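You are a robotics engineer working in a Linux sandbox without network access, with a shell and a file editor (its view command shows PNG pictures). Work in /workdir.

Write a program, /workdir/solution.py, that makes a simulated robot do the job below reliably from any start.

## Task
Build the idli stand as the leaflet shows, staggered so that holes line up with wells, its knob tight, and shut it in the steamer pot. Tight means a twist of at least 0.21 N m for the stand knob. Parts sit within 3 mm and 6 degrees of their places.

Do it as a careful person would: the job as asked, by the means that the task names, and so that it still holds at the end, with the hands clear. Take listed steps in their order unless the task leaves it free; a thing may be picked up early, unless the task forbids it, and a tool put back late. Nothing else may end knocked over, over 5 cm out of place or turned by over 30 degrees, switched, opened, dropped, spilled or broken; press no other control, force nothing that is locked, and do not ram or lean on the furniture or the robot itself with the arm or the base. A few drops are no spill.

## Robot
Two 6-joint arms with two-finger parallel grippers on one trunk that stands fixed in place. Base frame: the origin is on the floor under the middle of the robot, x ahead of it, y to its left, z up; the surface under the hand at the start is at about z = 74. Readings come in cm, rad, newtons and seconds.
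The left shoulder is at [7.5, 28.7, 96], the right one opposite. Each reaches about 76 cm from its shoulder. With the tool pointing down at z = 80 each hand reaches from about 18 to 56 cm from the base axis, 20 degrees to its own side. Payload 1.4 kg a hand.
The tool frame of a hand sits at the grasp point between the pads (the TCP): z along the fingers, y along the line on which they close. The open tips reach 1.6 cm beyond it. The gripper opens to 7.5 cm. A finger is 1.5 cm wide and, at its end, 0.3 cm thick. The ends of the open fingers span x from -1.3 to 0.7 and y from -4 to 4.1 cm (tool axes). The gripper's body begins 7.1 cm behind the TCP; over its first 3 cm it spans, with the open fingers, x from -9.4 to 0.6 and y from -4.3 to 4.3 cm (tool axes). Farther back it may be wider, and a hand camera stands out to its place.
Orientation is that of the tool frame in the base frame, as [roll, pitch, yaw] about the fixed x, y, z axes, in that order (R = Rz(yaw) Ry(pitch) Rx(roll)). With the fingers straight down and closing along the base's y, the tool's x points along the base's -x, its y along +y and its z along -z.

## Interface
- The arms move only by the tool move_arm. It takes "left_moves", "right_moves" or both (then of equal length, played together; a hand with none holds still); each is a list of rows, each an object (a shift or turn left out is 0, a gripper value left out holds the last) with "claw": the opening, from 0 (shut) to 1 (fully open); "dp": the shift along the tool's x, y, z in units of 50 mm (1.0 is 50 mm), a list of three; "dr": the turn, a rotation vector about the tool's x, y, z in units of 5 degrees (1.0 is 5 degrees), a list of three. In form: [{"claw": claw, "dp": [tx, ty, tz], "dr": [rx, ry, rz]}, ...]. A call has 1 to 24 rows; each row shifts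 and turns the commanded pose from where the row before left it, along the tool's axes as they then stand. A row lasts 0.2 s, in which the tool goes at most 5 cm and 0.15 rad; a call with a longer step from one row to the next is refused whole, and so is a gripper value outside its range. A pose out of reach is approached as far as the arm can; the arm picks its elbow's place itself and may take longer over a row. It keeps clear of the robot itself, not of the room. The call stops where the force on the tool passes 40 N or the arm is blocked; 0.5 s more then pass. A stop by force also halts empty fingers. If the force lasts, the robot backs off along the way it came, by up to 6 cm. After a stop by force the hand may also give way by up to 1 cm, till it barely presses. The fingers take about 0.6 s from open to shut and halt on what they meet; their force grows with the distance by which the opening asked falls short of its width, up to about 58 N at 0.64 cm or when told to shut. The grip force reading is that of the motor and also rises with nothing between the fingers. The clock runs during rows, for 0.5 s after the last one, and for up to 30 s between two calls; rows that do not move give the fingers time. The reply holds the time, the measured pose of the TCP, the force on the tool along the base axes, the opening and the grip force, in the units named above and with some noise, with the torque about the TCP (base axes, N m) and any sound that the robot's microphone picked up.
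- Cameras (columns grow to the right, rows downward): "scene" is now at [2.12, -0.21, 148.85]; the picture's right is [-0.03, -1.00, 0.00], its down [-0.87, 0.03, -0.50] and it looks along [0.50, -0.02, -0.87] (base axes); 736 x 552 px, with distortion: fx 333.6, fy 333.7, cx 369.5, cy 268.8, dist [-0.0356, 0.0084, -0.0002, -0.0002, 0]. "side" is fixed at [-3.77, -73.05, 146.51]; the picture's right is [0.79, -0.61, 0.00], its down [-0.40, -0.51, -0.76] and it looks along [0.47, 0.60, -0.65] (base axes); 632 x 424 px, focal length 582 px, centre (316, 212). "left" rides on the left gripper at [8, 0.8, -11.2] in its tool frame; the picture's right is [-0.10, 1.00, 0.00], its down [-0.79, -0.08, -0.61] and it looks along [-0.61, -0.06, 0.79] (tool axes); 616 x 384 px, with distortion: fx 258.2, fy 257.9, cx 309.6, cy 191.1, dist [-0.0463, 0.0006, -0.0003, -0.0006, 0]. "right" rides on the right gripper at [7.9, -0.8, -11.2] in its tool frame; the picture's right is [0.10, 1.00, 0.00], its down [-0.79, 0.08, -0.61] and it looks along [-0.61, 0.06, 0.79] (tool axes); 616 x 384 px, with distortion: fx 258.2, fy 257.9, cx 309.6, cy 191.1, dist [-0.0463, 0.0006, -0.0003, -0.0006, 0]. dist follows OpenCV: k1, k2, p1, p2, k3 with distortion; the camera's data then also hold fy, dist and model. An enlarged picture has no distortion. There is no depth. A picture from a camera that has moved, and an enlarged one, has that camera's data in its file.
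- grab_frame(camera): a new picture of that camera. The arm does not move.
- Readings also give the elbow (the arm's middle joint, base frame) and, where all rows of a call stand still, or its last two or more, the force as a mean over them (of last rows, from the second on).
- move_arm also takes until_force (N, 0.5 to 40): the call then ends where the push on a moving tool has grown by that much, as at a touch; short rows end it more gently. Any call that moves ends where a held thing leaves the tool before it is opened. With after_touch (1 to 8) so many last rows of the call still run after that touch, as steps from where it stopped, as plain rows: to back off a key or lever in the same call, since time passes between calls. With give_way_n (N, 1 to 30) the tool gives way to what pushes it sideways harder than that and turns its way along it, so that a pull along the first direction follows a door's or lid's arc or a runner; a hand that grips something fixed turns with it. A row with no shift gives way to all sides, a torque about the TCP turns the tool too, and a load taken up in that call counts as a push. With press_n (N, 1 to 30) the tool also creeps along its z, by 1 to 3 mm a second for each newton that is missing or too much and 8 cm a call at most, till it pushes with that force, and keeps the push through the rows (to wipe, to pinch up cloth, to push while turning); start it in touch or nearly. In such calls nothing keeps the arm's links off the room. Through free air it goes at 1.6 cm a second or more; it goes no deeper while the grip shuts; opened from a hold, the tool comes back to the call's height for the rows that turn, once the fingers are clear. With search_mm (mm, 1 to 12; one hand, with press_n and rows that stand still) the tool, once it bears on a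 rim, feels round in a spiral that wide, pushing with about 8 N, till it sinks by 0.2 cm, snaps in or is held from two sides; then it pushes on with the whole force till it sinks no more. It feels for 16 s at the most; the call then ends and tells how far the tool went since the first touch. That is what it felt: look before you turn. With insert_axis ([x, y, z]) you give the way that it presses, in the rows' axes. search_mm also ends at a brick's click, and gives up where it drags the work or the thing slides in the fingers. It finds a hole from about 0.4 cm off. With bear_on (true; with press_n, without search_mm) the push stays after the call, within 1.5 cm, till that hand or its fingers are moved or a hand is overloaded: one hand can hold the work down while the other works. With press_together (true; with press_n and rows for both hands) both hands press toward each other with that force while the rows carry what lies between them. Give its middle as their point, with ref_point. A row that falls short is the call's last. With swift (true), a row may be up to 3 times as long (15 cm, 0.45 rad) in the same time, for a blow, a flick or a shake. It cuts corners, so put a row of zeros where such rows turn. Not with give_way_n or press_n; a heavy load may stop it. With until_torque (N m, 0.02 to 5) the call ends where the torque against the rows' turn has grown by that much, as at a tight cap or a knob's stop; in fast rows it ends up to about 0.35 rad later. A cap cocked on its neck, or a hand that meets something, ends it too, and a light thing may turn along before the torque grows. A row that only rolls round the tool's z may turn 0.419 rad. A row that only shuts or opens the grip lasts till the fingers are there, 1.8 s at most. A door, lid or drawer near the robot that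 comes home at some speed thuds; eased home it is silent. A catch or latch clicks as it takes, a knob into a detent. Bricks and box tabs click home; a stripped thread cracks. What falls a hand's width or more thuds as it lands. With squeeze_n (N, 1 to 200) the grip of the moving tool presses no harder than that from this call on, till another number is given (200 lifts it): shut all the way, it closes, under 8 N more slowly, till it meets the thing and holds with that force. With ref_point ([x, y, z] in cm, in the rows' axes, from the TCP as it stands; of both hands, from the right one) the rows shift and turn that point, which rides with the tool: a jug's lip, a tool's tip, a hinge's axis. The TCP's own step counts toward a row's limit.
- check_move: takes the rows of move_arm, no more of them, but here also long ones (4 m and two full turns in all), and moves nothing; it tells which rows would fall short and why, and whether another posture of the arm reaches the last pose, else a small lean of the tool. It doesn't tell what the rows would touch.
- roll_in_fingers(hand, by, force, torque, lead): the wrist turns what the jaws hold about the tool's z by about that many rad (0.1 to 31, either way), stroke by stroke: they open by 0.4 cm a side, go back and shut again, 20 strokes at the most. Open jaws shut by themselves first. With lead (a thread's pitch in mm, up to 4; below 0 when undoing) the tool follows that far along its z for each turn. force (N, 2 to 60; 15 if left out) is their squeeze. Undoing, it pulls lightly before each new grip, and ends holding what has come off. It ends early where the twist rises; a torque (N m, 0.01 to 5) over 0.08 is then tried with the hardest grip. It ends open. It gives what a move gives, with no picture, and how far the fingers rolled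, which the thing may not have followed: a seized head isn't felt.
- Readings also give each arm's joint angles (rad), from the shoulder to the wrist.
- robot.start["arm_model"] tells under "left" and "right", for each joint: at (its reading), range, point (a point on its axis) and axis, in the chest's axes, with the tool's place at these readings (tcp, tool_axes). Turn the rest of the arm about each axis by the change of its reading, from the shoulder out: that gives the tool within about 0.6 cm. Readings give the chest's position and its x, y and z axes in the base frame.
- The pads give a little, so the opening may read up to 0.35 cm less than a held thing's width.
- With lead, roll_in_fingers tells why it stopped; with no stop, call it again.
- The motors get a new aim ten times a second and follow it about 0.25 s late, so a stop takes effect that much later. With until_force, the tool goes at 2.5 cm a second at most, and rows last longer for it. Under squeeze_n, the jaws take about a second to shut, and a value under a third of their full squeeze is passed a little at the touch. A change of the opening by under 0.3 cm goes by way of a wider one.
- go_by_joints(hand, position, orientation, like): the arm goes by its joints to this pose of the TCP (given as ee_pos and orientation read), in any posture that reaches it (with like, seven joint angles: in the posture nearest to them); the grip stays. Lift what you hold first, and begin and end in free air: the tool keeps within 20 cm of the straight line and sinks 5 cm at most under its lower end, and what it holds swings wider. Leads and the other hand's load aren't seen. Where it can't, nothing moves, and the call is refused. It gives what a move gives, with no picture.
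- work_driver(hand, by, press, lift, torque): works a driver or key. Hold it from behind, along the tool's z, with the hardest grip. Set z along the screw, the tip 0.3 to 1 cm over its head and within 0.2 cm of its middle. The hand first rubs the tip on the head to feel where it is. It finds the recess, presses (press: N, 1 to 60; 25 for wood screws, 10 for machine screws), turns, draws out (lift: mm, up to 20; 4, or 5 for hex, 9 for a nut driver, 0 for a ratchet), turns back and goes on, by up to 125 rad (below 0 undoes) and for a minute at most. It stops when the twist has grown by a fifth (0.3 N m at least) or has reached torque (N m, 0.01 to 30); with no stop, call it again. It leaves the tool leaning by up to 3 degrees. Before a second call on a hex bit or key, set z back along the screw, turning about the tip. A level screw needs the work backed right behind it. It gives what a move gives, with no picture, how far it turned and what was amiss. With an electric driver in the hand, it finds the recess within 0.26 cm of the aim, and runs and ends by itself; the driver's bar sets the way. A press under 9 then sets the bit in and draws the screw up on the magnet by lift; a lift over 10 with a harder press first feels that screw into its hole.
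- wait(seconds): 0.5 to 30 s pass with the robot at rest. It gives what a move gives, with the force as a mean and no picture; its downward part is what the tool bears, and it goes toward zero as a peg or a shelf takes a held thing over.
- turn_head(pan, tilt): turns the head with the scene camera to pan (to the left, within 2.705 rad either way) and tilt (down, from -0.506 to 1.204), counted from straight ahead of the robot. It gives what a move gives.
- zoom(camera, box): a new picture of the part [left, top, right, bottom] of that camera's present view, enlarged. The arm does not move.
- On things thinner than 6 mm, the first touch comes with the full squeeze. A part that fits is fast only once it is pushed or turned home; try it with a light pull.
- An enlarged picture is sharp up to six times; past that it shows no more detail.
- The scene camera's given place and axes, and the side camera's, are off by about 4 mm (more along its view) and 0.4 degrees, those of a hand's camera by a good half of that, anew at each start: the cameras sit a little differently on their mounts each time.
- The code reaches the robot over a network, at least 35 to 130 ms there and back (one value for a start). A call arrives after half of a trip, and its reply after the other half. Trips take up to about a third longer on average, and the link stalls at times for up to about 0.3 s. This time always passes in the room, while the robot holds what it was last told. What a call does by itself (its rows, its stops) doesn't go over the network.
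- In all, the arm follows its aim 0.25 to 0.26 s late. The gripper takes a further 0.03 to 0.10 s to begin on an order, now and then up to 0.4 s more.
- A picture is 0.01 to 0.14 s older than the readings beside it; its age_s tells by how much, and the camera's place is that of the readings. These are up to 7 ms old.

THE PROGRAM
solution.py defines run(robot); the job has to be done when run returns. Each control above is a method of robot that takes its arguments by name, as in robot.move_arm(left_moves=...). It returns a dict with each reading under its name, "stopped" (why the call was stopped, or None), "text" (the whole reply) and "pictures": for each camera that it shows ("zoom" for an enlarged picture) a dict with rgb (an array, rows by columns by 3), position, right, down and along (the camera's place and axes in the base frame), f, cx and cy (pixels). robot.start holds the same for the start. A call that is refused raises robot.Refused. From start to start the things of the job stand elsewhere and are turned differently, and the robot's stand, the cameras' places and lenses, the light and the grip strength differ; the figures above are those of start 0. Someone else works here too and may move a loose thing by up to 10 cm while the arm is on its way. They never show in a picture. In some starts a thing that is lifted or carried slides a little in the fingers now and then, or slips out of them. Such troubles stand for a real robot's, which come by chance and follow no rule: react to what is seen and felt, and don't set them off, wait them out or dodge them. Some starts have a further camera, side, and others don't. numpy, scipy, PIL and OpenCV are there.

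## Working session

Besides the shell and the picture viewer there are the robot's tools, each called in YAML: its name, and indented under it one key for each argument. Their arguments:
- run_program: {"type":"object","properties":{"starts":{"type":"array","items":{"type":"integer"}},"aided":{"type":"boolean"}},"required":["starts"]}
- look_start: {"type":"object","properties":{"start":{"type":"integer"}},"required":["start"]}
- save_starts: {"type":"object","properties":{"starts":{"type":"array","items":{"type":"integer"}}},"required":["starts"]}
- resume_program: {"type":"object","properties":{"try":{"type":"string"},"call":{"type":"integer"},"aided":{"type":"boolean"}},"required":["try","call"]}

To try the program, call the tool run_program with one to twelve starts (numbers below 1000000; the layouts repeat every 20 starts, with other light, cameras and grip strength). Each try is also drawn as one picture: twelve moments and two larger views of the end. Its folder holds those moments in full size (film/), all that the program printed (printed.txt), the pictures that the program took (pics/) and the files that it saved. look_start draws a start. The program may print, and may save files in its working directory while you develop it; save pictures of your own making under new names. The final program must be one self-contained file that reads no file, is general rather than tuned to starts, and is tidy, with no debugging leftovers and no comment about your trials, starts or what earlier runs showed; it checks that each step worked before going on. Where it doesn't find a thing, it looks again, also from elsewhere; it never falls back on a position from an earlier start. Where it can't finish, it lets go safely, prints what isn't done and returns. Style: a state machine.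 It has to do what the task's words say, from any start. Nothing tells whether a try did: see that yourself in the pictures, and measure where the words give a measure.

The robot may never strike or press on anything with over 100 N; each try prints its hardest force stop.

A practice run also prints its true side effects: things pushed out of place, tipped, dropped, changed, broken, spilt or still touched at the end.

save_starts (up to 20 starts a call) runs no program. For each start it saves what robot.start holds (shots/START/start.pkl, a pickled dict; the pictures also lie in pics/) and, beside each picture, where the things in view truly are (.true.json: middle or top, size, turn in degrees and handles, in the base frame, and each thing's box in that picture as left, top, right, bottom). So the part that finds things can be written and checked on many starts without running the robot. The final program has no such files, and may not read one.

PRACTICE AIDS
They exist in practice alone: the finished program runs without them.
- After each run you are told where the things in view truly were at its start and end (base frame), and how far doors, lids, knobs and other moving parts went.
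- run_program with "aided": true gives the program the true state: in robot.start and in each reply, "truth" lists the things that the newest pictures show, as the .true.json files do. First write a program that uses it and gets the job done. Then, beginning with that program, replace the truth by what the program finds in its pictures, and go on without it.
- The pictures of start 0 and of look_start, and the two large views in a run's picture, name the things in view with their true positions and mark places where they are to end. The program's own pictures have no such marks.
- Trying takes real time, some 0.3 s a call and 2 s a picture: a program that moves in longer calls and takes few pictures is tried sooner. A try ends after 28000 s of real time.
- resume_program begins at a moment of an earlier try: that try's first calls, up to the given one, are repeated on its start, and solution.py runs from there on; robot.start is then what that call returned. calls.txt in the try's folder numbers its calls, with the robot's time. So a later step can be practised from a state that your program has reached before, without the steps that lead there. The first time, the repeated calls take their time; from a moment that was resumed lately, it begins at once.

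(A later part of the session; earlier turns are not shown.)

```bash
cd /workdir; cat src/f_scene.py
```

```text
# ---------------------------------------------------------------- the scene

class Scene:
    """What the head's camera finds on the table while the arms are out of its way.

    Before the camera has been levelled, heights are left loose.
    """

    def __init__(self, head, back=None):
        self.back, self.eye = back or 75.0, head.lens.pose.p
        self.sigma = deviations(0.4, 0.015, 0.002) if back else deviations(1.0, 1.0, 0.02)
        self.pot = self.lid = self.stand = self.top_plate = self.top_knob = self.knob = None
        self.plates, self.spacers, self.handles = [], [], []
        self.tiers, self.top_spacer, self.covered = 0, False, False
        self.gather(head, [(np.array([41, y, TABLE + 1]), radius)
                           for y, radius in [(0, 100), (-38, 25), (-4, 25), (30, 25)]])
        self.overview = self.chart.views[0]

    def gather(self, camera, balls):
        """Adds what is still missing from a camera's pictures of some balls, each a middle and a radius."""
        self.camera, self.views = camera, []
        self.chart = Chart([camera.look(*ball) for ball in balls])
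        if not self.pot:
            self.find_pot()
        self.find_plates()
        if not self.stand:
            self.find_stand()
        if not self.lid:
            self.find_lid()
        self.find_small_parts()

    def close(self, point, radius):
        """An enlarged picture of a ball about a point; one that is at hand will do."""
        for view in self.views:
            if view.inside(view.project(point), radius * view.scale(point)):
                return view
        self.views.append(self.camera.look(point, radius))
        return self.views[-1]

    def candidates(self, radii, heights, least, most):
        """The middles of level rings that show at any of the heights, the clearest first.

        Those that are hidden by a thing that has been found, or stand where it does, are passed
        over; only a plate may be in the pot.
        """
        shrink, apart = (1, 2) if max(radii) < 1 else (2, 2 + max(radii) / 3)
        peaks = [(score, foot + height * UP) for height in heights
                 for score, foot in self.chart.peaks(self.chart.rings(radii, height, shrink), height, least, apart)
                 if PLATFORM_FRONT < foot[0] < self.back and abs(foot[1]) < 70]

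        def in_the_open(middle):
            others = [thing for thing in self.things if middle[2] < TABLE + 12 or thing.kind not in (POT, POT_HANDLE)]
            return not Room(others, self.back).hides(middle + 0.1 * UP, self.chart.eye) and all(
                flat(middle - thing.p) > max(thing.kind.radius - 2, 1.5) for thing in others)

        middles = [middle for _, middle in sorted(peaks, key=lambda peak: -peak[0])[:80]]
        return itertools.islice(filter(in_the_open, middles), most)

    def find_pot(self):
        for middle in self.candidates([8.72, 9.07], [15.44], 0.3, 3):
            view = self.close(middle, 12.5)
            pose, share = POT.outline.fit(view, Pose(middle - 15.44 * UP), self.sigma, 0.6)
            cover = self.lid_at(middle + (LID_SEAT + 0.9 - 15.44) * UP)
            if cover:
                self.lid, self.covered = cover, True
            if cover or share > 0.45:
                self.pot = Thing(POT, pose)
                self.find_handles(view)
                return

    def find_handles(self, view):
        """Looks for the dark bar of the nearer handle; where none shows, one is assumed all round."""
        angles = bearing(view.pose.p - self.pot.p) + np.arange(-90, 90, 3) * DEG
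        bar = np.array([[0, y, 0] for y in np.linspace(-1.5, 1.5, 7)])

        def contrast(angle):
            on, inside, outside = (view.grey(Pose(self.pot.p + 12.9 * UP, rot_z(angle)).apply(bar + [radius, 0, 0]))
                                   for radius in (11.5, 10.3, 12.7))
            return np.mean(1 - (on + 5) / (np.minimum(inside, outside) + 5))

        best = max(angles, key=contrast)
        turns = [0, np.pi] if contrast(best) > 0.25 else np.arange(12) * np.pi / 6
        self.handles = [Thing(POT_HANDLE, Pose(self.pot.p + 9.8 * heading(best + turn + side)))
                        for turn in turns for side in (-0.2, 0.2)]

    def lid_at(self, middle):
        view = self.close(middle + 2 * UP, 11)
        pose, share = LID.outline.fit(view, Pose(middle - 0.9 * UP), np.maximum(self.sigma, deviations(0, 0.3, 0.04)), 0.8)
        return Thing(LID, pose) if share > 0.5 and view.darkness(pose.apply(7.0 * UP), 1.0, 3.0) > 0.4 else None

    def find_lid(self):
        for middle in self.candidates([9.05], [0.9], 0.35, 4):
            self.lid = self.lid_at(middle)
            if self.lid:
                return

    def find_plates(self):
        heights = np.r_[TRAY_FLOOR + WELL_DEPTH, plate_height(np.arange(TIERS) + 1)] + 0.1
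        for middle in self.candidates([7.55], heights, 0.5, 8):
            pose, holes = fit_plate(self.close(middle, 8.5), Pose(middle - 0.1 * UP), deviations(1, 1, 0.03, 0.1), 0.6)
            if holes >= 9:
                self.plates.append(Thing(PLATE, pose))

    def find_stand(self):
        """Finds the stand by its foot or by its top plate, and what else is on its rod."""
        for middle in self.candidates([5.41], [0.33], 0.6, 2):
            pose, share = STAND.outline.fit(self.close(middle + 7 * UP, 10), Pose(middle - 0.33 * UP), self.sigma, 0.6)
            if share > 0.6:
                self.stand = Thing(STAND, pose)
                break
        highest = max(self.plates, key=lambda plate: plate.p[2], default=None)
        if not self.stand and highest and highest.p[2] > TABLE + plate_height(1) - 1:
            self.plates.remove(highest)
            floor = TABLE + POT_FLOOR * bool(self.pot and flat(highest.p - self.pot.p) < 3)
            self.tiers = int(np.clip(round((highest.p[2] - floor - plate_height(0)) / TIER), 1, TIERS))
            sight = highest.p - self.chart.eye
            middle = highest.p + sight * (floor + plate_height(self.tiers) - highest.p[2]) / sight[2]
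            self.top_plate, self.stand = highest, Thing(STAND, Pose([middle[0], middle[1], floor]))
        if not self.stand:
            return
        seat = self.stand.p + (COLLAR_TOP + self.tiers * TIER) * UP
        view = self.close(seat + 2 * UP, 4)
        if self.tiers < TIERS:
            sleeve, bare = (outline.fit(view, Pose(seat), deviations(0.05, 0.03, 0.002), 0.1)[1]
                            for outline in (THREADED_SPACER, BARE_SEAT))
            self.top_spacer = sleeve > bare
        elif view.darkness(seat + 3.0 * UP, 1.0, 2.5) > 0.4:
            self.top_knob = Thing(KNOB, KNOB.outline.fit(view, Pose(seat), deviations(0.05, 0.4, 0.002), 0.5)[0])

    def find_small_parts(self):
        def fits(kind, radii, height, least):
            for middle in self.candidates(radii, [height], least, 8):
                view, guess = self.close(middle, 3.5), Pose(middle + (TRAY_FLOOR / 2 - height) * UP)
                yield view, *kind.outline.fit(view, guess, deviations(0.4, 0.02, 0.002), 0.5)

        wanted = TIERS - self.tiers - self.top_spacer - len(self.spacers)
        spacers = (Thing(SPACER, pose) for view, pose, share in fits(SPACER, [0.77, 0.39], 1.9, 0.5)
                   if share > 0.65 and view.darkness(pose.p + 1.97 * UP, 1.1, 0.58) > 0.05)
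        for spacer in itertools.islice(spacers, max(wanted, 0)):
            self.spacers.append(spacer)
        if not (self.knob or self.top_knob):
            self.knob = next((Thing(KNOB, pose) for view, pose, share in fits(KNOB, [1.45], 2.9, 0.4)
                              if share > 0.3 and view.darkness(pose.p + 2.9 * UP, 1.15, 2.8) > 0.35), None)

    @property
    def things(self):
        single = [self.pot, self.lid, self.stand, self.top_plate, self.top_knob, self.knob]
        return [thing for thing in single if thing] + self.plates + self.spacers + self.handles

    @property
    def potted(self):
        return bool(self.stand and self.pot and flat(self.stand.p - self.pot.p) < 3)

    @property
    def small_parts(self):
        return self.spacers + ([self.knob] if self.knob else [])

    @property
    def stack(self):
        """The stand and what is on it."""
        return [thing for thing in (self.stand, self.top_plate, self.top_knob) if thing]

    def room(self, without=(), added=()):
        return Room([thing for thing in self.things if thing not in without] + list(added), self.back)

    def levelling(self):
        """The correction of the head's pose that lays the plates, the stand and the pot level at their heights."""
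        marks = [(plate, TABLE + TRAY_FLOOR + WELL_DEPTH, 0.06, 0.3 * DEG) for plate in self.plates]
        marks += [(self.stand, TABLE, 0.12, 1.0), (self.pot, TABLE, 0.08, 1.0)]

        def correction(x):
            return Pose(self.eye + x[2] * UP, from_rotvec([x[0], x[1], 0])) @ Pose(-self.eye)

        def misfit(x):
            poses = [correction(x) @ thing.pose for thing, _, _, _ in marks]
            return np.concatenate([x[:2] / (0.5 * DEG)] + [
                np.r_[(pose.p[2] - height) / noise, pose.R[:2, 2] / wobble]
                for pose, (_, height, noise, wobble) in zip(poses, marks)])

        return correction(least_squares(misfit, np.zeros(3), loss="soft_l1").x)

    def handy_spots(self, thing, others, arms):
        """Where on the bare table a thing would be out of the way, in sight and in reach, the best first."""
        kind, small = thing.kind, thing.kind in (SPACER, KNOB)
        footprint = kind.hull[kind.hull[:, 2].argmin()]
        seeds = [one.p + ring(one.kind.radius + 2.5, 0, 36) for one in (self.stand, self.lid, thing) if one]
        bare = Chart([self.overview]).bare_table(seeds)
        places = Chart.CORNER + (2 * np.moveaxis(np.indices(bare.shape), 0, -1) + 0.5) * Chart.CELL
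        if kind in (STAND, BUILT_STAND):
            bare |= flat(places - thing.p[:2]) < flat(footprint) + 2
        bare &= (places[..., 0] < self.back) & (places[..., 0] > PLATFORM_FRONT)
        space = cv2.distanceTransform(bare.astype(np.uint8), cv2.DIST_L2, 5)[::5, ::5] * 2 * Chart.CELL
        roomy = space > flat(footprint) + (1.5 if small else 0.2)
        spots, space = np.c_[places[::5, ::5][roomy], np.full(roomy.sum(), TABLE - footprint[2])], space[roomy]

        def spread(kind):
            return PLATE_RADIUS if kind is STAND else kind.radius

        moved = flat(spots - thing.p)
        reaches = np.array([flat(spots - arm.base) for arm in arms])
        cost = (0.1 * moved + np.where(moved < (10 if kind is LID else 3), np.inf, 0) + np.maximum(28 - spots[:, 0], 0)
                + 0.5 * np.maximum((reaches.max(0) if kind is STAND else reaches.min(0)) - 52, 0)
                + np.maximum(flat(footprint) + 2.5 - space, 0))
        for other in others:
            gap = flat(spots - other.p) - spread(kind) - spread(other.kind)
            wish = 5.0 if small or other.kind in (SPACER, KNOB) else 2.5
            cost += np.where(gap < 1.0, np.inf, 2 * np.maximum(wish - gap, 0))
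        if small and self.stand:
            tower = Room([Thing(PLATE, Pose(self.stand.p + ROD_TOP * UP))], self.back)
            cost += [10 * tower.hides(spot, self.eye) for spot in spots]
        return [spots[k] for k in np.argsort(cost)[:30:4] if cost[k] < np.inf]
```

```bash
cd /workdir; cat src/g_job.py
```

```text
# ---------------------------------------------------------------- the job

LOOSE_TWIST, TIGHT_TWIST, MOST_TWIST = 0.26, 0.33, 0.5  # N m on the knob, beyond the wrist's own friction
MOST_SETBACKS, MOST_PICKS = 7, 40
NEAR_RIM = {STAND: Outline(0.08, [(5.41, 0.33, 0, 0, 70)]),
            PLATE: Outline(0.08, [(7.554, 0.1, 0.09, 0, 60)]),
            POT: Outline(0.1, [(8.895, 15.44, 0.174, 0, 60), (8.895, 15.44, -0.174, 0, 60)])}


class Job:
    """The state machine. Each state is a method that does one step and returns the next state.

    begin -> calibrate -> look -> decide -> pick -> a delivery -> look ...
    The deliveries are thread, restagger, put_in_pot, cover and set_aside. With the knob on the rod,
    decide leads to screw -> tighten; with nothing to take, to search; with the pot shut, to finish.
    A Trouble in any state leads to recover, and from there to look or to give_up.
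    """

    def __init__(self, robot):
        self.robot, self.head = robot, Head(robot)
        self.arms = [Arm(robot, side) for side in ("left", "right")]
        self.uncalibrated = list(self.arms)
        self.scene = self.back = None
        self.plan = self.delivery = self.taken = self.stagger = self.stroke = None
        self.tight = self.potted = self.lid_moved = False
        self.setbacks = self.picks = self.centrings = 0
        self.dice = np.random.default_rng(0)

    # Getting ready.

    def begin(self):
        """Clears the head's view, levels its camera and finds how far back the work surface is free."""
        for arm in self.arms:
            self.park(arm)
        self.robot.turn_head(pan=-0.05 + (0, 0.2, -0.2)[self.setbacks % 3], tilt=1.05)
        self.head, self.uncalibrated = Head(self.robot), list(self.arms)
        self.head.look()
        scene = Scene(self.head)
        if len(scene.plates) < 3 or not scene.stand or not scene.pot:
            raise Trouble("the plates, the stand and the pot are not all to be seen")
        self.head.correct(scene.levelling())
        self.back = max([plate.p[0] + 9 for plate in scene.plates] + [scene.pot.p[0] + 12])
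        self.scene = Scene(self.head, self.back)
        return self.calibrate

    def calibrate(self):
        """Finds an arm's errors from where its camera sees the plates' holes in several postures."""
        arm, sightings = self.uncalibrated[0], []
        marks = np.vstack([plate.pose.apply(HOLES) for plate in self.scene.plates])
        for pose, middle in calibration_views(arm, self.scene):
            self.travel(arm, pose)
            view = arm.look(middle, 12)
            pivot = Pose(view.pose.p)
            moved, used = fit_spots(view, view.dark_spots(max(9, view.scale(middle))), pivot, pivot.local(marks),
                                    deviations(2, 2, 0.1, 0.1), 0.22 * view.focal[0], np.arange(-4, 5) * 2.5 * DEG)
            if used.sum() >= 18:
                sightings.append((arm.reading, pivot @ moved.inverse() @ view.pose))
                arm.calibrate(sightings)
        self.park(arm)
        if len(sightings) < 4 or (arm.calibrate(sightings) < 4).sum() < 4:
            raise Trouble(f"the {arm.side} hand's camera doesn't agree with the head's")
        self.uncalibrated.remove(arm)
        return self.calibrate if self.uncalibrated else self.look

    # Finding out what is next.

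    def look(self):
        for arm in self.arms:
            self.park(arm)
        self.scene = Scene(self.head, self.back)
        return self.decide

    def decide(self):
        scene = self.scene
        if self.carrier:
            return self.delivery if self.setbacks < 3 else self.set_aside
        if scene.covered and self.potted and scene.lid.pose.lean < 1.2 * DEG:
            return self.finish
        if scene.top_knob and not self.tight:
            return self.screw
        for things, goal, delivery in self.errands():
            self.plan, self.delivery = self.choose_grasp(things, goal), delivery
            if self.plan:
                return self.pick
        return self.search

    def errands(self):
        """What to take next, where to and how; after that, what would make way for it."""
        scene = self.scene
        if scene.covered:
            yield ([scene.lid], self.lid_goal(), self.cover) if self.potted else self.clearing(scene.lid)
        elif not scene.stand or not scene.pot:
            return
        elif self.tight and scene.top_plate:
            off_centre = flat(scene.stand.p - scene.pot.p)
            self.potted = off_centre < (0.18 if self.centrings < 3 else 0.3 if self.centrings < 5 else 1.2)
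            if not self.potted:
                pose = Pose(scene.stand.p + KNOB_SEAT * UP, rot_z(scene.top_plate.pose.yaw))
                yield [Thing(BUILT_STAND, pose)], self.pot_goal(), self.put_in_pot
            elif scene.lid:
                yield [scene.lid], self.lid_goal(), self.cover
                yield self.clearing(scene.lid)
        elif self.stagger_error() > 3 * DEG:
            yield [scene.top_plate], self.stagger_goal(), self.restagger
        elif scene.top_spacer:
            self.stagger = None
            for part in scene.small_parts:
                if self.shaded(part, scene.tiers + 1):
                    yield self.clearing(part)
            yield scene.plates, self.rod_goal(PLATE), self.thread
            if scene.plates:
                yield self.clearing(scene.stand)
        else:
            self.stagger = None
            kind = SPACER if scene.tiers < TIERS else KNOB
            parts = [part for part in scene.small_parts if part.kind is kind and not (
                scene.lid and flat(part.p - scene.lid.p) < LID.radius + kind.radius + 0.3)]
            yield [part for part in parts if self.shaded(part, TIERS)], self.rod_goal(kind), self.thread
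            yield parts, self.rod_goal(kind), self.thread
            for part in parts:
                yield self.clearing(part)
            if any(flat(part.p - scene.stand.p) < 14 for part in parts):
                yield self.clearing(scene.stand)
            if scene.lid and not self.lid_moved:
                yield self.clearing(scene.lid)

    def clearing(self, thing):
        return [thing], self.aside_goal(thing), self.set_aside

    def stagger_error(self):
        """How far the plate last put on is turned from its place; 0 where the stand has been moved since."""
        if not self.stagger:
            return 0.0
        top = self.scene.top_plate
        if not top or np.linalg.norm(top.p - self.stagger.p) > 1.5:
            return 0.0
        return abs(wrap(top.pose.yaw - self.stagger.yaw, PLATE_PERIOD))

    def shaded(self, part, tiers):
        """Whether a small part would be out of sight or hard to take with so many plates on the stand."""
        if flat(part.p - self.scene.stand.p) > 24:
            return False
        room = self.scene.room([part], [Thing(PLATE, Pose(self.scene.stand.p + plate_height(tiers) * UP))])
        return any(room.hides(point, self.scene.eye) for point in part.p + ring(1.2, 1.0, 4)) or not any(
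            cost < 3 for cost, _, _ in grasps(part, self.arms, room))

    def search(self):
        """Looks over the table with the hands' cameras for what the head doesn't see."""
        scene, known = self.scene, len(self.scene.things)
        for arm in self.arms[::-1]:
            for pose in lookouts(arm, scene.room()):
                self.travel(arm, pose)
                ahead = np.r_[(pose.p + 10 * (pose.R[:, 2] - pose.R[:, 0]))[:2], TABLE]
                scene.gather(arm, [(ahead, 100)] + [(ahead + side * pose.R[:, 1], 13) for side in (-13, 13)])
                if len(scene.things) > known:
                    self.park(arm)
                    return self.decide
            self.park(arm)
        raise Trouble("the next part can't be found or reached")

    # Where things go.

    def rim_marks(self, thing):
        return thing.pose.apply(NEAR_RIM[thing.kind].seen_from(thing.pose.local(self.scene.eye))[0][::4])

    def rod_goal(self, kind):
        scene = self.scene
        if not scene.stand:
            return Goal(scene.room(), [], 0)
        room, rod_top = scene.room([scene.stand]), scene.stand.p[2] + ROD_TOP
        seat = scene.stand.p + (COLLAR_TOP + scene.tiers * TIER) * UP
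        if kind is SPACER:
            return Goal(room, [seat], rod_top + 2.2 - seat[2], rod_top=rod_top)
        if kind is KNOB:
            return Goal(room, [seat + THREAD_LENGTH * UP], rod_top + 1.6 - seat[2], twist=-60 * DEG)
        crowded = any(flat(thing.p - seat) < PLATE_RADIUS + thing.kind.radius + 0.5
                      for thing in scene.things if thing not in scene.stack + scene.small_parts)
        seat = seat + SPACER_HEIGHT * UP
        over = np.r_[seat[:2], rod_top + WELL_DEPTH + 2.2]
        yaws = scene.top_plate and scene.top_plate.pose.yaw + STAGGER + PLATE_PERIOD * np.arange(3)
        marks = np.vstack([over + ring(5.5, 0, 16), self.rim_marks(scene.top_plate or scene.stand)])
        return Goal(room, [] if crowded else [seat], over[2] - seat[2], yaws, rod_top, marks=marks, eye=scene.eye)

    def stagger_goal(self):
        top = self.scene.top_plate
        yaw = top.pose.yaw + wrap(self.stagger.yaw - top.pose.yaw, PLATE_PERIOD)
        return Goal(self.scene.room(self.scene.stack), [top.p], 0.5, [yaw])

    def pot_goal(self):
        pot = self.scene.pot
        if not pot:
            return Goal(self.scene.room(), [], 0)
        point, rise = pot.p + (POT_FLOOR + KNOB_SEAT) * UP, POT_RIM - POT_FLOOR + 2.2
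        marks = np.vstack([point + ring(5.5, z - HUB_HEIGHT) for z in (0, rise)] + [self.rim_marks(pot)])
        return Goal(self.scene.room(self.scene.stack), [point], rise, marks=marks, eye=self.scene.eye)

    def lid_goal(self):
        pot = self.scene.pot
        if not pot:
            return Goal(self.scene.room(), [], 0)
        point, rise = pot.p + LID_SEAT * UP, 6.0
        marks = np.vstack([point + ring(9.0, rise, 16), self.rim_marks(pot)])
        return Goal(self.scene.room([self.scene.lid] + self.scene.stack), [point], rise, marks=marks, eye=self.scene.eye)

    def aside_goal(self, thing, or_back=False):
        """Bare places on the table, the handiest first; a plate only goes back to where it lay."""
        scene, kind = self.scene, thing.kind
        own = scene.stack if kind in (STAND, BUILT_STAND) else [thing]
        others = [other for other in scene.things if other not in own]
        spots = [] if kind is PLATE else scene.handy_spots(thing, others, self.arms)
        if or_back and all(flat(other.p - thing.p) > other.kind.radius + kind.radius - 1.5 for other in others):
            spots.append(thing.p)
        return Goal(scene.room(own), spots, HOVER)

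    # Taking things.

    def choose_grasp(self, things, goal):
        """The thing, arm, grasp and way there that suit both the taking and the goal best, or None."""
        scene, options, placings = self.scene, [], {}
        for thing in things if goal.points else []:
            own = scene.stack if thing.kind in (STAND, BUILT_STAND) or thing is scene.top_plate else [thing]
            rod_top = scene.stand.p[2] + ROD_TOP if thing is scene.top_plate else 0.0
            options += [(cost + self.dice.uniform(0, self.setbacks), thing, arm, grasp)
                        for cost, arm, grasp in grasps(thing, self.arms, scene.room(own), rod_top)]
        ranked = []
        for cost, thing, arm, grasp in sorted(options, key=lambda option: option[0]):
            load = Thing(thing.kind, grasp.inverse() @ thing.pose)
            key = (arm, round(load.pose.R[0, 2], 2)) if goal.yaws is None else len(ranked)
            if key not in placings:
                placings[key] = goal.best(arm, load)[0]
            ranked.append((cost + placings[key], thing, arm, grasp))
        for cost, thing, arm, grasp in sorted(ranked, key=lambda option: option[0])[:12]:
            if cost < np.inf:
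                path = scene.room().route(arm, arm.goal, grasp.shifted(HOVER * UP), hand_balls(thing.kind.opening))
                if path and arm.allows(path + [grasp]):
                    return thing, arm, grasp, path
        return None

    def pick(self):
        thing, arm, grasp, path = self.plan
        kind = thing.kind
        self.picks += 1
        arm.trim = np.zeros(6)
        arm.follow(path, kind.opening)
        arm.settle(0.3, 1)
        seen = self.sight(arm, thing)
        grasp = grasp.shifted(seen.apply(kind.grip * UP) - thing.pose.apply(kind.grip * UP))
        arm.way_out = grasp.p[2] + HOVER
        if thing is self.scene.top_plate:
            arm.way_out = max(arm.way_out, self.scene.stand.p[2] + ROD_TOP + 2)
        arm.follow([grasp.shifted(dz * UP) for dz in (2.6, 2.0, 1.3, 0.7, 0.3, 0.1)])
        arm.goal = grasp
        arm.settle()
        self.close_on(arm, kind, kind.squeeze)
        arm.load, self.taken = Thing(kind, arm.pose.inverse() @ seen), Thing(kind, seen)
        arm.bear(kind.weight + (kind is STAND) * self.scene.tiers * PLATE.weight)
        if kind is LID and self.delivery == self.set_aside:
            self.lid_moved = True
            return self.look
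        return self.delivery

    def sight(self, arm, thing):
        """Where a hand's camera sees a thing that should be close before it."""
        if thing.kind is PLATE:
            pose, holes = fit_plate(arm.look(thing.p, 9), thing.pose, deviations(0.5, 0.3, 0.01, 0.1), 1.2)
            found = holes >= 7
        else:
            view = arm.look(thing.pose.apply(thing.kind.grip * UP), 3.3)
            pose, share = thing.kind.handle.fit(view, thing.pose, deviations(0.3, 0.2, 0.002), 1.0)
            found = share > 0.35
        if not found:
            raise Trouble(f"the {thing.kind.name} is not where it was")
        return pose

    def close_on(self, arm, kind, squeeze):
        arm.grip(0, squeeze_n=squeeze)
        if not max(kind.width - 0.5, 0.15) < arm.opening < kind.width + 0.2:
            raise Trouble(f"the fingers have not closed on the {kind.name}")

    @property
    def carrier(self):
        return next((arm for arm in self.arms if arm.load), None)

    # Getting about.

    def withdraw(self, arm):
        if arm.way_out and arm.way_out > arm.goal.p[2]:
            arm.slide(arm.goal.shifted((arm.way_out - arm.goal.p[2]) * UP), 6 if arm.load else 12)
        arm.way_out = None

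    def route(self, arm, end, opening):
        """A way to a pose with what the hand holds, or None."""
        room = Room([], 75.0)
        if self.scene:
            room = self.scene.room([thing for thing in self.scene.things if arm.load and thing.kind is not POT
                                    and flat(thing.p - self.taken.p) < 1])
        if not arm.load:
            return room.route(arm, arm.goal, end, hand_balls(opening or arm.opening))
        kind = arm.load.kind
        return room.route(arm, arm.goal, end, hand_balls(kind.width), arm.load.pose.apply(kind.hull), 13)

    def travel(self, arm, *ends, opening=None):
        """Goes to the first of some poses to which there is a way."""
        self.withdraw(arm)
        path = next(filter(None, (self.route(arm, end, opening) for end in ends if arm.margin(end) > 0.05)), None)
        if not path:
            raise Trouble(f"there is no way for the {arm.side} arm")
        arm.trim = np.zeros(6)
        arm.follow(path, opening)

    def park(self, arm):
        """Takes an arm out of the head's view; a load stays upright and over the table."""
        if arm.parked:
            return
        side = np.sign(arm.base[1])
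        if arm.load:
            tilt = stance(arm, arm.goal)[4]
            height = max(97, TABLE + 12 - (arm.load.pose.apply(arm.load.kind.hull) @ arm.goal.R[2]).min())
            self.travel(arm, *[pose_at(arm, reach, side * 40 * DEG, height, 0, tilt) for reach in (29, 34, 40, 46, 52)])
        else:
            self.travel(arm, Pose([20, side * 52, 100], hand_axes(side * 50 * DEG, 20 * DEG)))
        if arm.adrift and not arm.load:
            arm.realign()
        arm.parked = True

    def carry(self, arm, goal):
        """Brings the load over its goal; returns the pose in which it is to be let go, or None."""
        _, over, end = goal.best(arm, arm.load)
        if end and flat(arm.load_pose.p - end.p) > 1.5:
            self.travel(arm, arm.tip_for(over))
            arm.settle(0.3, 2)
        if end:
            arm.way_out = arm.tip_for(over).p[2]
        return end

    def bring(self, arm, pose, within=0.07, speed=6.0):
        arm.slide(arm.tip_for(pose), speed)
        arm.settle(within)

    def let_go(self, arm, opening):
        arm.bear(0.0)
        arm.load = None
        arm.grip(opening)
        self.withdraw(arm)
        self.setbacks = 0

    # Watching a load.

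    def track(self, arm, view):
        """Learns from a picture how the load sits in the fingers; tells whether it was seen."""
        kind = arm.load.kind

        def fit(sigma):
            if kind not in (PLATE, BUILT_STAND):
                return (kind.outline if kind is LID else kind.handle).fit(view, arm.load_pose, sigma, 1.0)
            to_plate = Pose(-HUB_HEIGHT * UP * (kind is BUILT_STAND))
            pose, holes = fit_plate(view, arm.load_pose @ to_plate, sigma, 1.2)
            return pose @ to_plate.inverse(), holes / len(HOLES)

        firm = fit(deviations(0.25, 0.15, 0.01 if kind is BUILT_STAND else 0.004, 0.1))
        slid = fit(deviations(0.5, 0.5, 0.15, 0.1))
        pose, share = slid if slid[1] > firm[1] + 0.13 else firm
        if share > 0.3:
            arm.load.pose = arm.pose.inverse() @ pose
        return share > 0.3

    def confirm(self, arm, view, thing):
        """Makes sure by its near rim, as far as the arm leaves it in sight, that a thing has not been moved."""
        in_sight = share_in_sight(arm, arm.pose, hand_balls(arm.opening), self.rim_marks(thing), self.scene.eye)
        pose, share = NEAR_RIM[thing.kind].fit(view, thing.pose, deviations(0.2, 0.01, 0.002), 0.4)
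        if in_sight > 0.3 and (share < 0.5 * in_sight or flat(pose.p - thing.p) > 0.5):
            raise Trouble(f"the {'pot' if thing.kind is POT else 'stand'} is not where it was")

    def find_rod(self, arm):
        """The rod's tip, in the same picture as the load that hangs over it."""
        scene = self.scene
        tip = scene.stand.p + ROD_TOP * UP
        if arm.load.kind is PLATE:
            below = scene.top_plate or scene.stand
            view = self.head.look((arm.load_pose.p + below.p) / 2, 13)
            self.confirm(arm, view, below)
            self.track(arm, view)
            return tip
        view = arm.look(tip + 1.8 * UP, 4.0)
        pose, share = ROD.fit(view, scene.stand.pose, deviations(0.3, 0.3, 0.002), 1.0)
        if share < 0.4:
            raise Trouble("the stand is not where it was")
        if not self.track(arm, view):
            raise Trouble(f"the {arm.load.kind.name} sits badly in the fingers")
        ray, shift = (tip - view.pose.p) / np.linalg.norm(tip - view.pose.p), pose.p - scene.stand.p
        return tip + shift - 0.35 * (shift @ ray) * ray

    def steer(self, arm, pose, within):
        """Brings the load to a pose over the pot, by what the head sees of both."""
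        pot = self.scene.pot
        for _ in range(4):
            view = self.head.look((arm.load_pose.p + pot.p + POT_RIM * UP) / 2, 11 + 0.25 * (pose.p[2] - pot.p[2] - 14))
            if pose.p[2] > pot.p[2] + POT_RIM + 2:
                self.confirm(arm, view, pot)
            self.track(arm, view)
            foot = arm.load.kind.hull[:, 2].min() * UP
            if max(flat(arm.load_pose.apply(point) - pose.apply(point)) for point in (foot, 0 * UP)) < within:
                return
            self.bring(arm, pose, 0.6 * within, 4)

    # The deliveries.

    def thread(self):
        """Lowers a spacer, a plate or the knob onto the rod; where it catches on the tip, it tries beside."""
        arm = self.carrier
        kind, goal = arm.load.kind, self.rod_goal(arm.load.kind)
        end = self.carry(arm, goal)
        if not end:
            return self.set_aside
        ahead = rot_z(bearing(arm.goal.R[:, 1]) - np.pi / 2)
        for offset in 0.22 * np.array([[0, 0, 0], [1, 0, 0], [-1, 0, 0], [0, 1, 0], [0, -1, 0]]):
            at_tip = Pose(self.find_rod(arm) + ahead @ offset, end.R)
            self.bring(arm, at_tip.shifted(0.7 * UP), 0.06)
            self.stagger = end if kind is PLATE and self.scene.tiers else None
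            arm.slide(arm.tip_for(at_tip.shifted(-1.4 * UP)), 2.5)
            if arm.lag[2] > -0.9:
                break
            arm.slide(arm.goal.shifted((arm.way_out - arm.goal.p[2]) * UP), 6)
        else:
            raise Trouble(f"the {kind.name} doesn't go onto the rod")
        if kind is KNOB:
            arm.load = None
            arm.turn_about(at_tip.p, goal.twist)
        else:
            depth = self.scene.stand.p[2] + ROD_TOP - (goal.best(arm, arm.load)[2] or end).p[2]
            arm.slide(arm.tip_for(at_tip.shifted((0.1 - depth) * UP)), 5)
            if arm.lag[2] < -1.2:
                raise Trouble(f"the {kind.name} sticks on the rod")
            if self.stagger:
                self.stagger = Pose(goal.points[0], end.R)
        self.let_go(arm, kind.opening)
        return self.look

    def restagger(self):
        arm = self.carrier
        error = wrap(self.stagger.yaw - arm.load_pose.yaw, PLATE_PERIOD)
        axis, arm.load = arm.load_pose.p, None
        arm.turn_about(axis, error, 4 * DEG)
        self.let_go(arm, PLATE.opening)
        return self.look

    def put_in_pot(self):
        arm = self.carrier
        end = self.carry(arm, self.pot_goal())
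        if not end:
            return self.set_aside
        if arm.load_pose.p[2] > end.p[2] + POT_RIM:
            self.steer(arm, Pose(np.r_[end.p[:2], arm.load_pose.p[2]], end.R), 0.3)
            for height in (12, 6):
                self.bring(arm, end.shifted(height * UP), 0.2)
        else:
            end = Pose(end.p, rot_z(arm.load_pose.yaw))
        self.bring(arm, end.shifted(0.5 * UP), 0.1, 4)
        self.steer(arm, end.shifted(0.5 * UP), 0.08)
        arm.slide(arm.goal.shifted(-0.5 * UP), 1.5)
        self.centrings += 1
        arm.way_out = arm.goal.p[2] + HOVER + 1
        self.let_go(arm, BUILT_STAND.opening)
        return self.look

    def cover(self):
        """Sets the lid on the pot and works it in under a light push."""
        arm = self.carrier
        end = self.carry(arm, self.lid_goal())
        if not end:
            return self.set_aside
        if arm.load_pose.p[2] < end.p[2] + 3:
            end = Pose(end.p, rot_z(arm.load_pose.yaw))
        self.bring(arm, end.shifted(4.5 * UP), 0.15)
        self.steer(arm, end.shifted(4.5 * UP), 0.3)
        self.bring(arm, end.shifted(1.5 * UP), 0.08, 4)
        self.steer(arm, end.shifted(1.5 * UP), 0.08)
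        arm.slide(arm.goal.shifted(-1.5 * UP), 2)
        middle, arm.weight = arm.goal, -2.5
        turns = np.linspace(0, 2, 22)
        arm.follow([middle.shifted(0.55 * np.sin(np.pi * turn / 2) * heading(2 * np.pi * turn)) for turn in turns])
        self.let_go(arm, LID.opening)
        return self.look

    def set_aside(self):
        arm = self.carrier
        end = self.carry(arm, self.aside_goal(self.taken, or_back=True))
        if not end:
            raise Trouble(f"there is no place for the {arm.load.kind.name}")
        self.bring(arm, end.shifted(0.7 * UP), 0.15)
        arm.slide(arm.goal.shifted(-0.8 * UP), 2)
        setbacks = self.setbacks
        self.let_go(arm, arm.load.kind.opening)
        self.setbacks = setbacks
        return self.look

    # The knob.

    def take_knob(self, arm, squeeze):
        """Swings the open hand back round the knob and grips it; returns the top plate's pose as seen from there."""
        plate, first, tilt = self.stroke.plate, self.stroke.first, self.stroke.tilt
        arm.turn_about(plate.p, wrap(first + np.pi / 2 - bearing(arm.goal.R[:, 1]) - 2.5) + 2.5, opening=KNOB.opening)
        arm.settle(0.3, 1)
        plate.pose = self.sight(arm, plate)
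        arm.follow([grasp_pose(plate.p + (HUB_HEIGHT + THREAD_LENGTH / 2 + KNOB.grip) * UP, first, tilt)])
        arm.settle(0.2, 1)
        self.close_on(arm, KNOB, squeeze)

    def screw(self):
        """Turns the knob down, stroke by stroke, till the stand turns with it."""
        stroke = self.stroke = Stroke.best(self.arms, self.scene)
        if not stroke:
            raise Trouble("no hand can turn the knob")
        arm, plate = stroke.arm, stroke.plate
        grasp = grasp_pose(plate.p + (HUB_HEIGHT + THREAD_LENGTH / 2 + KNOB.grip) * UP, stroke.first, stroke.tilt)
        self.travel(arm, grasp.shifted(HOVER * UP), opening=KNOB.opening)
        arm.settle(0.3, 1)
        grasp = grasp.shifted(self.sight(arm, plate).p - plate.p)
        arm.way_out = grasp.p[2] + HOVER
        arm.slide(grasp, 5)
        for count in range(int(10 * 2 * np.pi / stroke.angle)):
            yaw = plate.pose.yaw
            self.take_knob(arm, KNOB.squeeze)
            if count and abs(wrap(plate.pose.yaw - yaw, PLATE_PERIOD)) > 10 * DEG:
                return self.tighten
            arm.weight = -1.5
            arm.turn_about(plate.p, -stroke.angle, until_torque=MOST_TWIST)
            stroke.frictions.append(arm.torque[2])
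            blocked, arm.weight = arm.stopped, 0.0
            arm.grip(KNOB.opening)
            if blocked:
                self.take_knob(arm, KNOB.squeeze)
                return self.tighten
        raise Trouble("the knob doesn't come down")

    def tighten(self):
        """Presses the stand onto the table, so that it can't turn along, and twists the knob tight."""
        stroke = self.stroke
        arm, friction = stroke.arm, max(np.median(stroke.frictions), 0.0)
        for press in (20, 26, 32):
            self.close_on(arm, KNOB, BUILT_STAND.squeeze)
            arm.bear(-press)
            twists = []
            while len(twists) < min(stroke.angle, 100 * DEG) / (12 * DEG) - 1 and max(twists, default=0) < TIGHT_TWIST:
                arm.turn_about(stroke.plate.p, -12 * DEG, 3 * DEG)
                twists.append(arm.torque[2] - friction)
            arm.bear(0.0)
            self.tight = max(twists) >= TIGHT_TWIST or np.median(twists[-3:]) >= LOOSE_TWIST
            if self.tight:
                self.let_go(arm, KNOB.opening)
                return self.look
            arm.grip(KNOB.opening)
            self.take_knob(arm, KNOB.squeeze)
        raise Trouble("the knob doesn't get tight")

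    # Endings.

    def recover(self, trouble):
        """Frees the hands from where they are, keeping hold of a load, and looks again."""
        print(f"Looking again: {trouble}.")
        self.setbacks += 1
        for arm in self.arms:
            if not arm.load and not arm.parked:
                with contextlib.suppress(Trouble, self.robot.Refused):
                    arm.bear(0.0)
                    arm.grip(min(max(arm.opening + 1.5, KNOB.opening), FULL_OPENING))
        if self.setbacks > MOST_SETBACKS:
            return self.give_up
        return self.begin if self.uncalibrated else self.look

    def give_up(self):
        with contextlib.suppress(Trouble, self.robot.Refused):
            if self.carrier:
                self.set_aside()
        for arm in self.arms:
            with contextlib.suppress(Trouble, self.robot.Refused):
                self.park(arm)
        steps = [("stacking the spacers and plates", self.tight or self.scene and self.scene.tiers == TIERS),
                 ("tightening the knob", self.tight), ("setting the stand in the pot", self.potted),
                 ("shutting the pot", False), ("putting down what a hand holds", not self.carrier)]
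        print("Not done: " + ", ".join(step for step, done in steps if not done) + ".")

    def finish(self):
        print("The stand is built, its knob is tight and it is shut in the pot.")


def run(robot):
    job = Job(robot)
    state = job.begin
    while state:
        try:
            state = job.give_up() if job.picks > MOST_PICKS else state()
        except (Trouble, robot.Refused) as trouble:
            state = job.recover(trouble)
```

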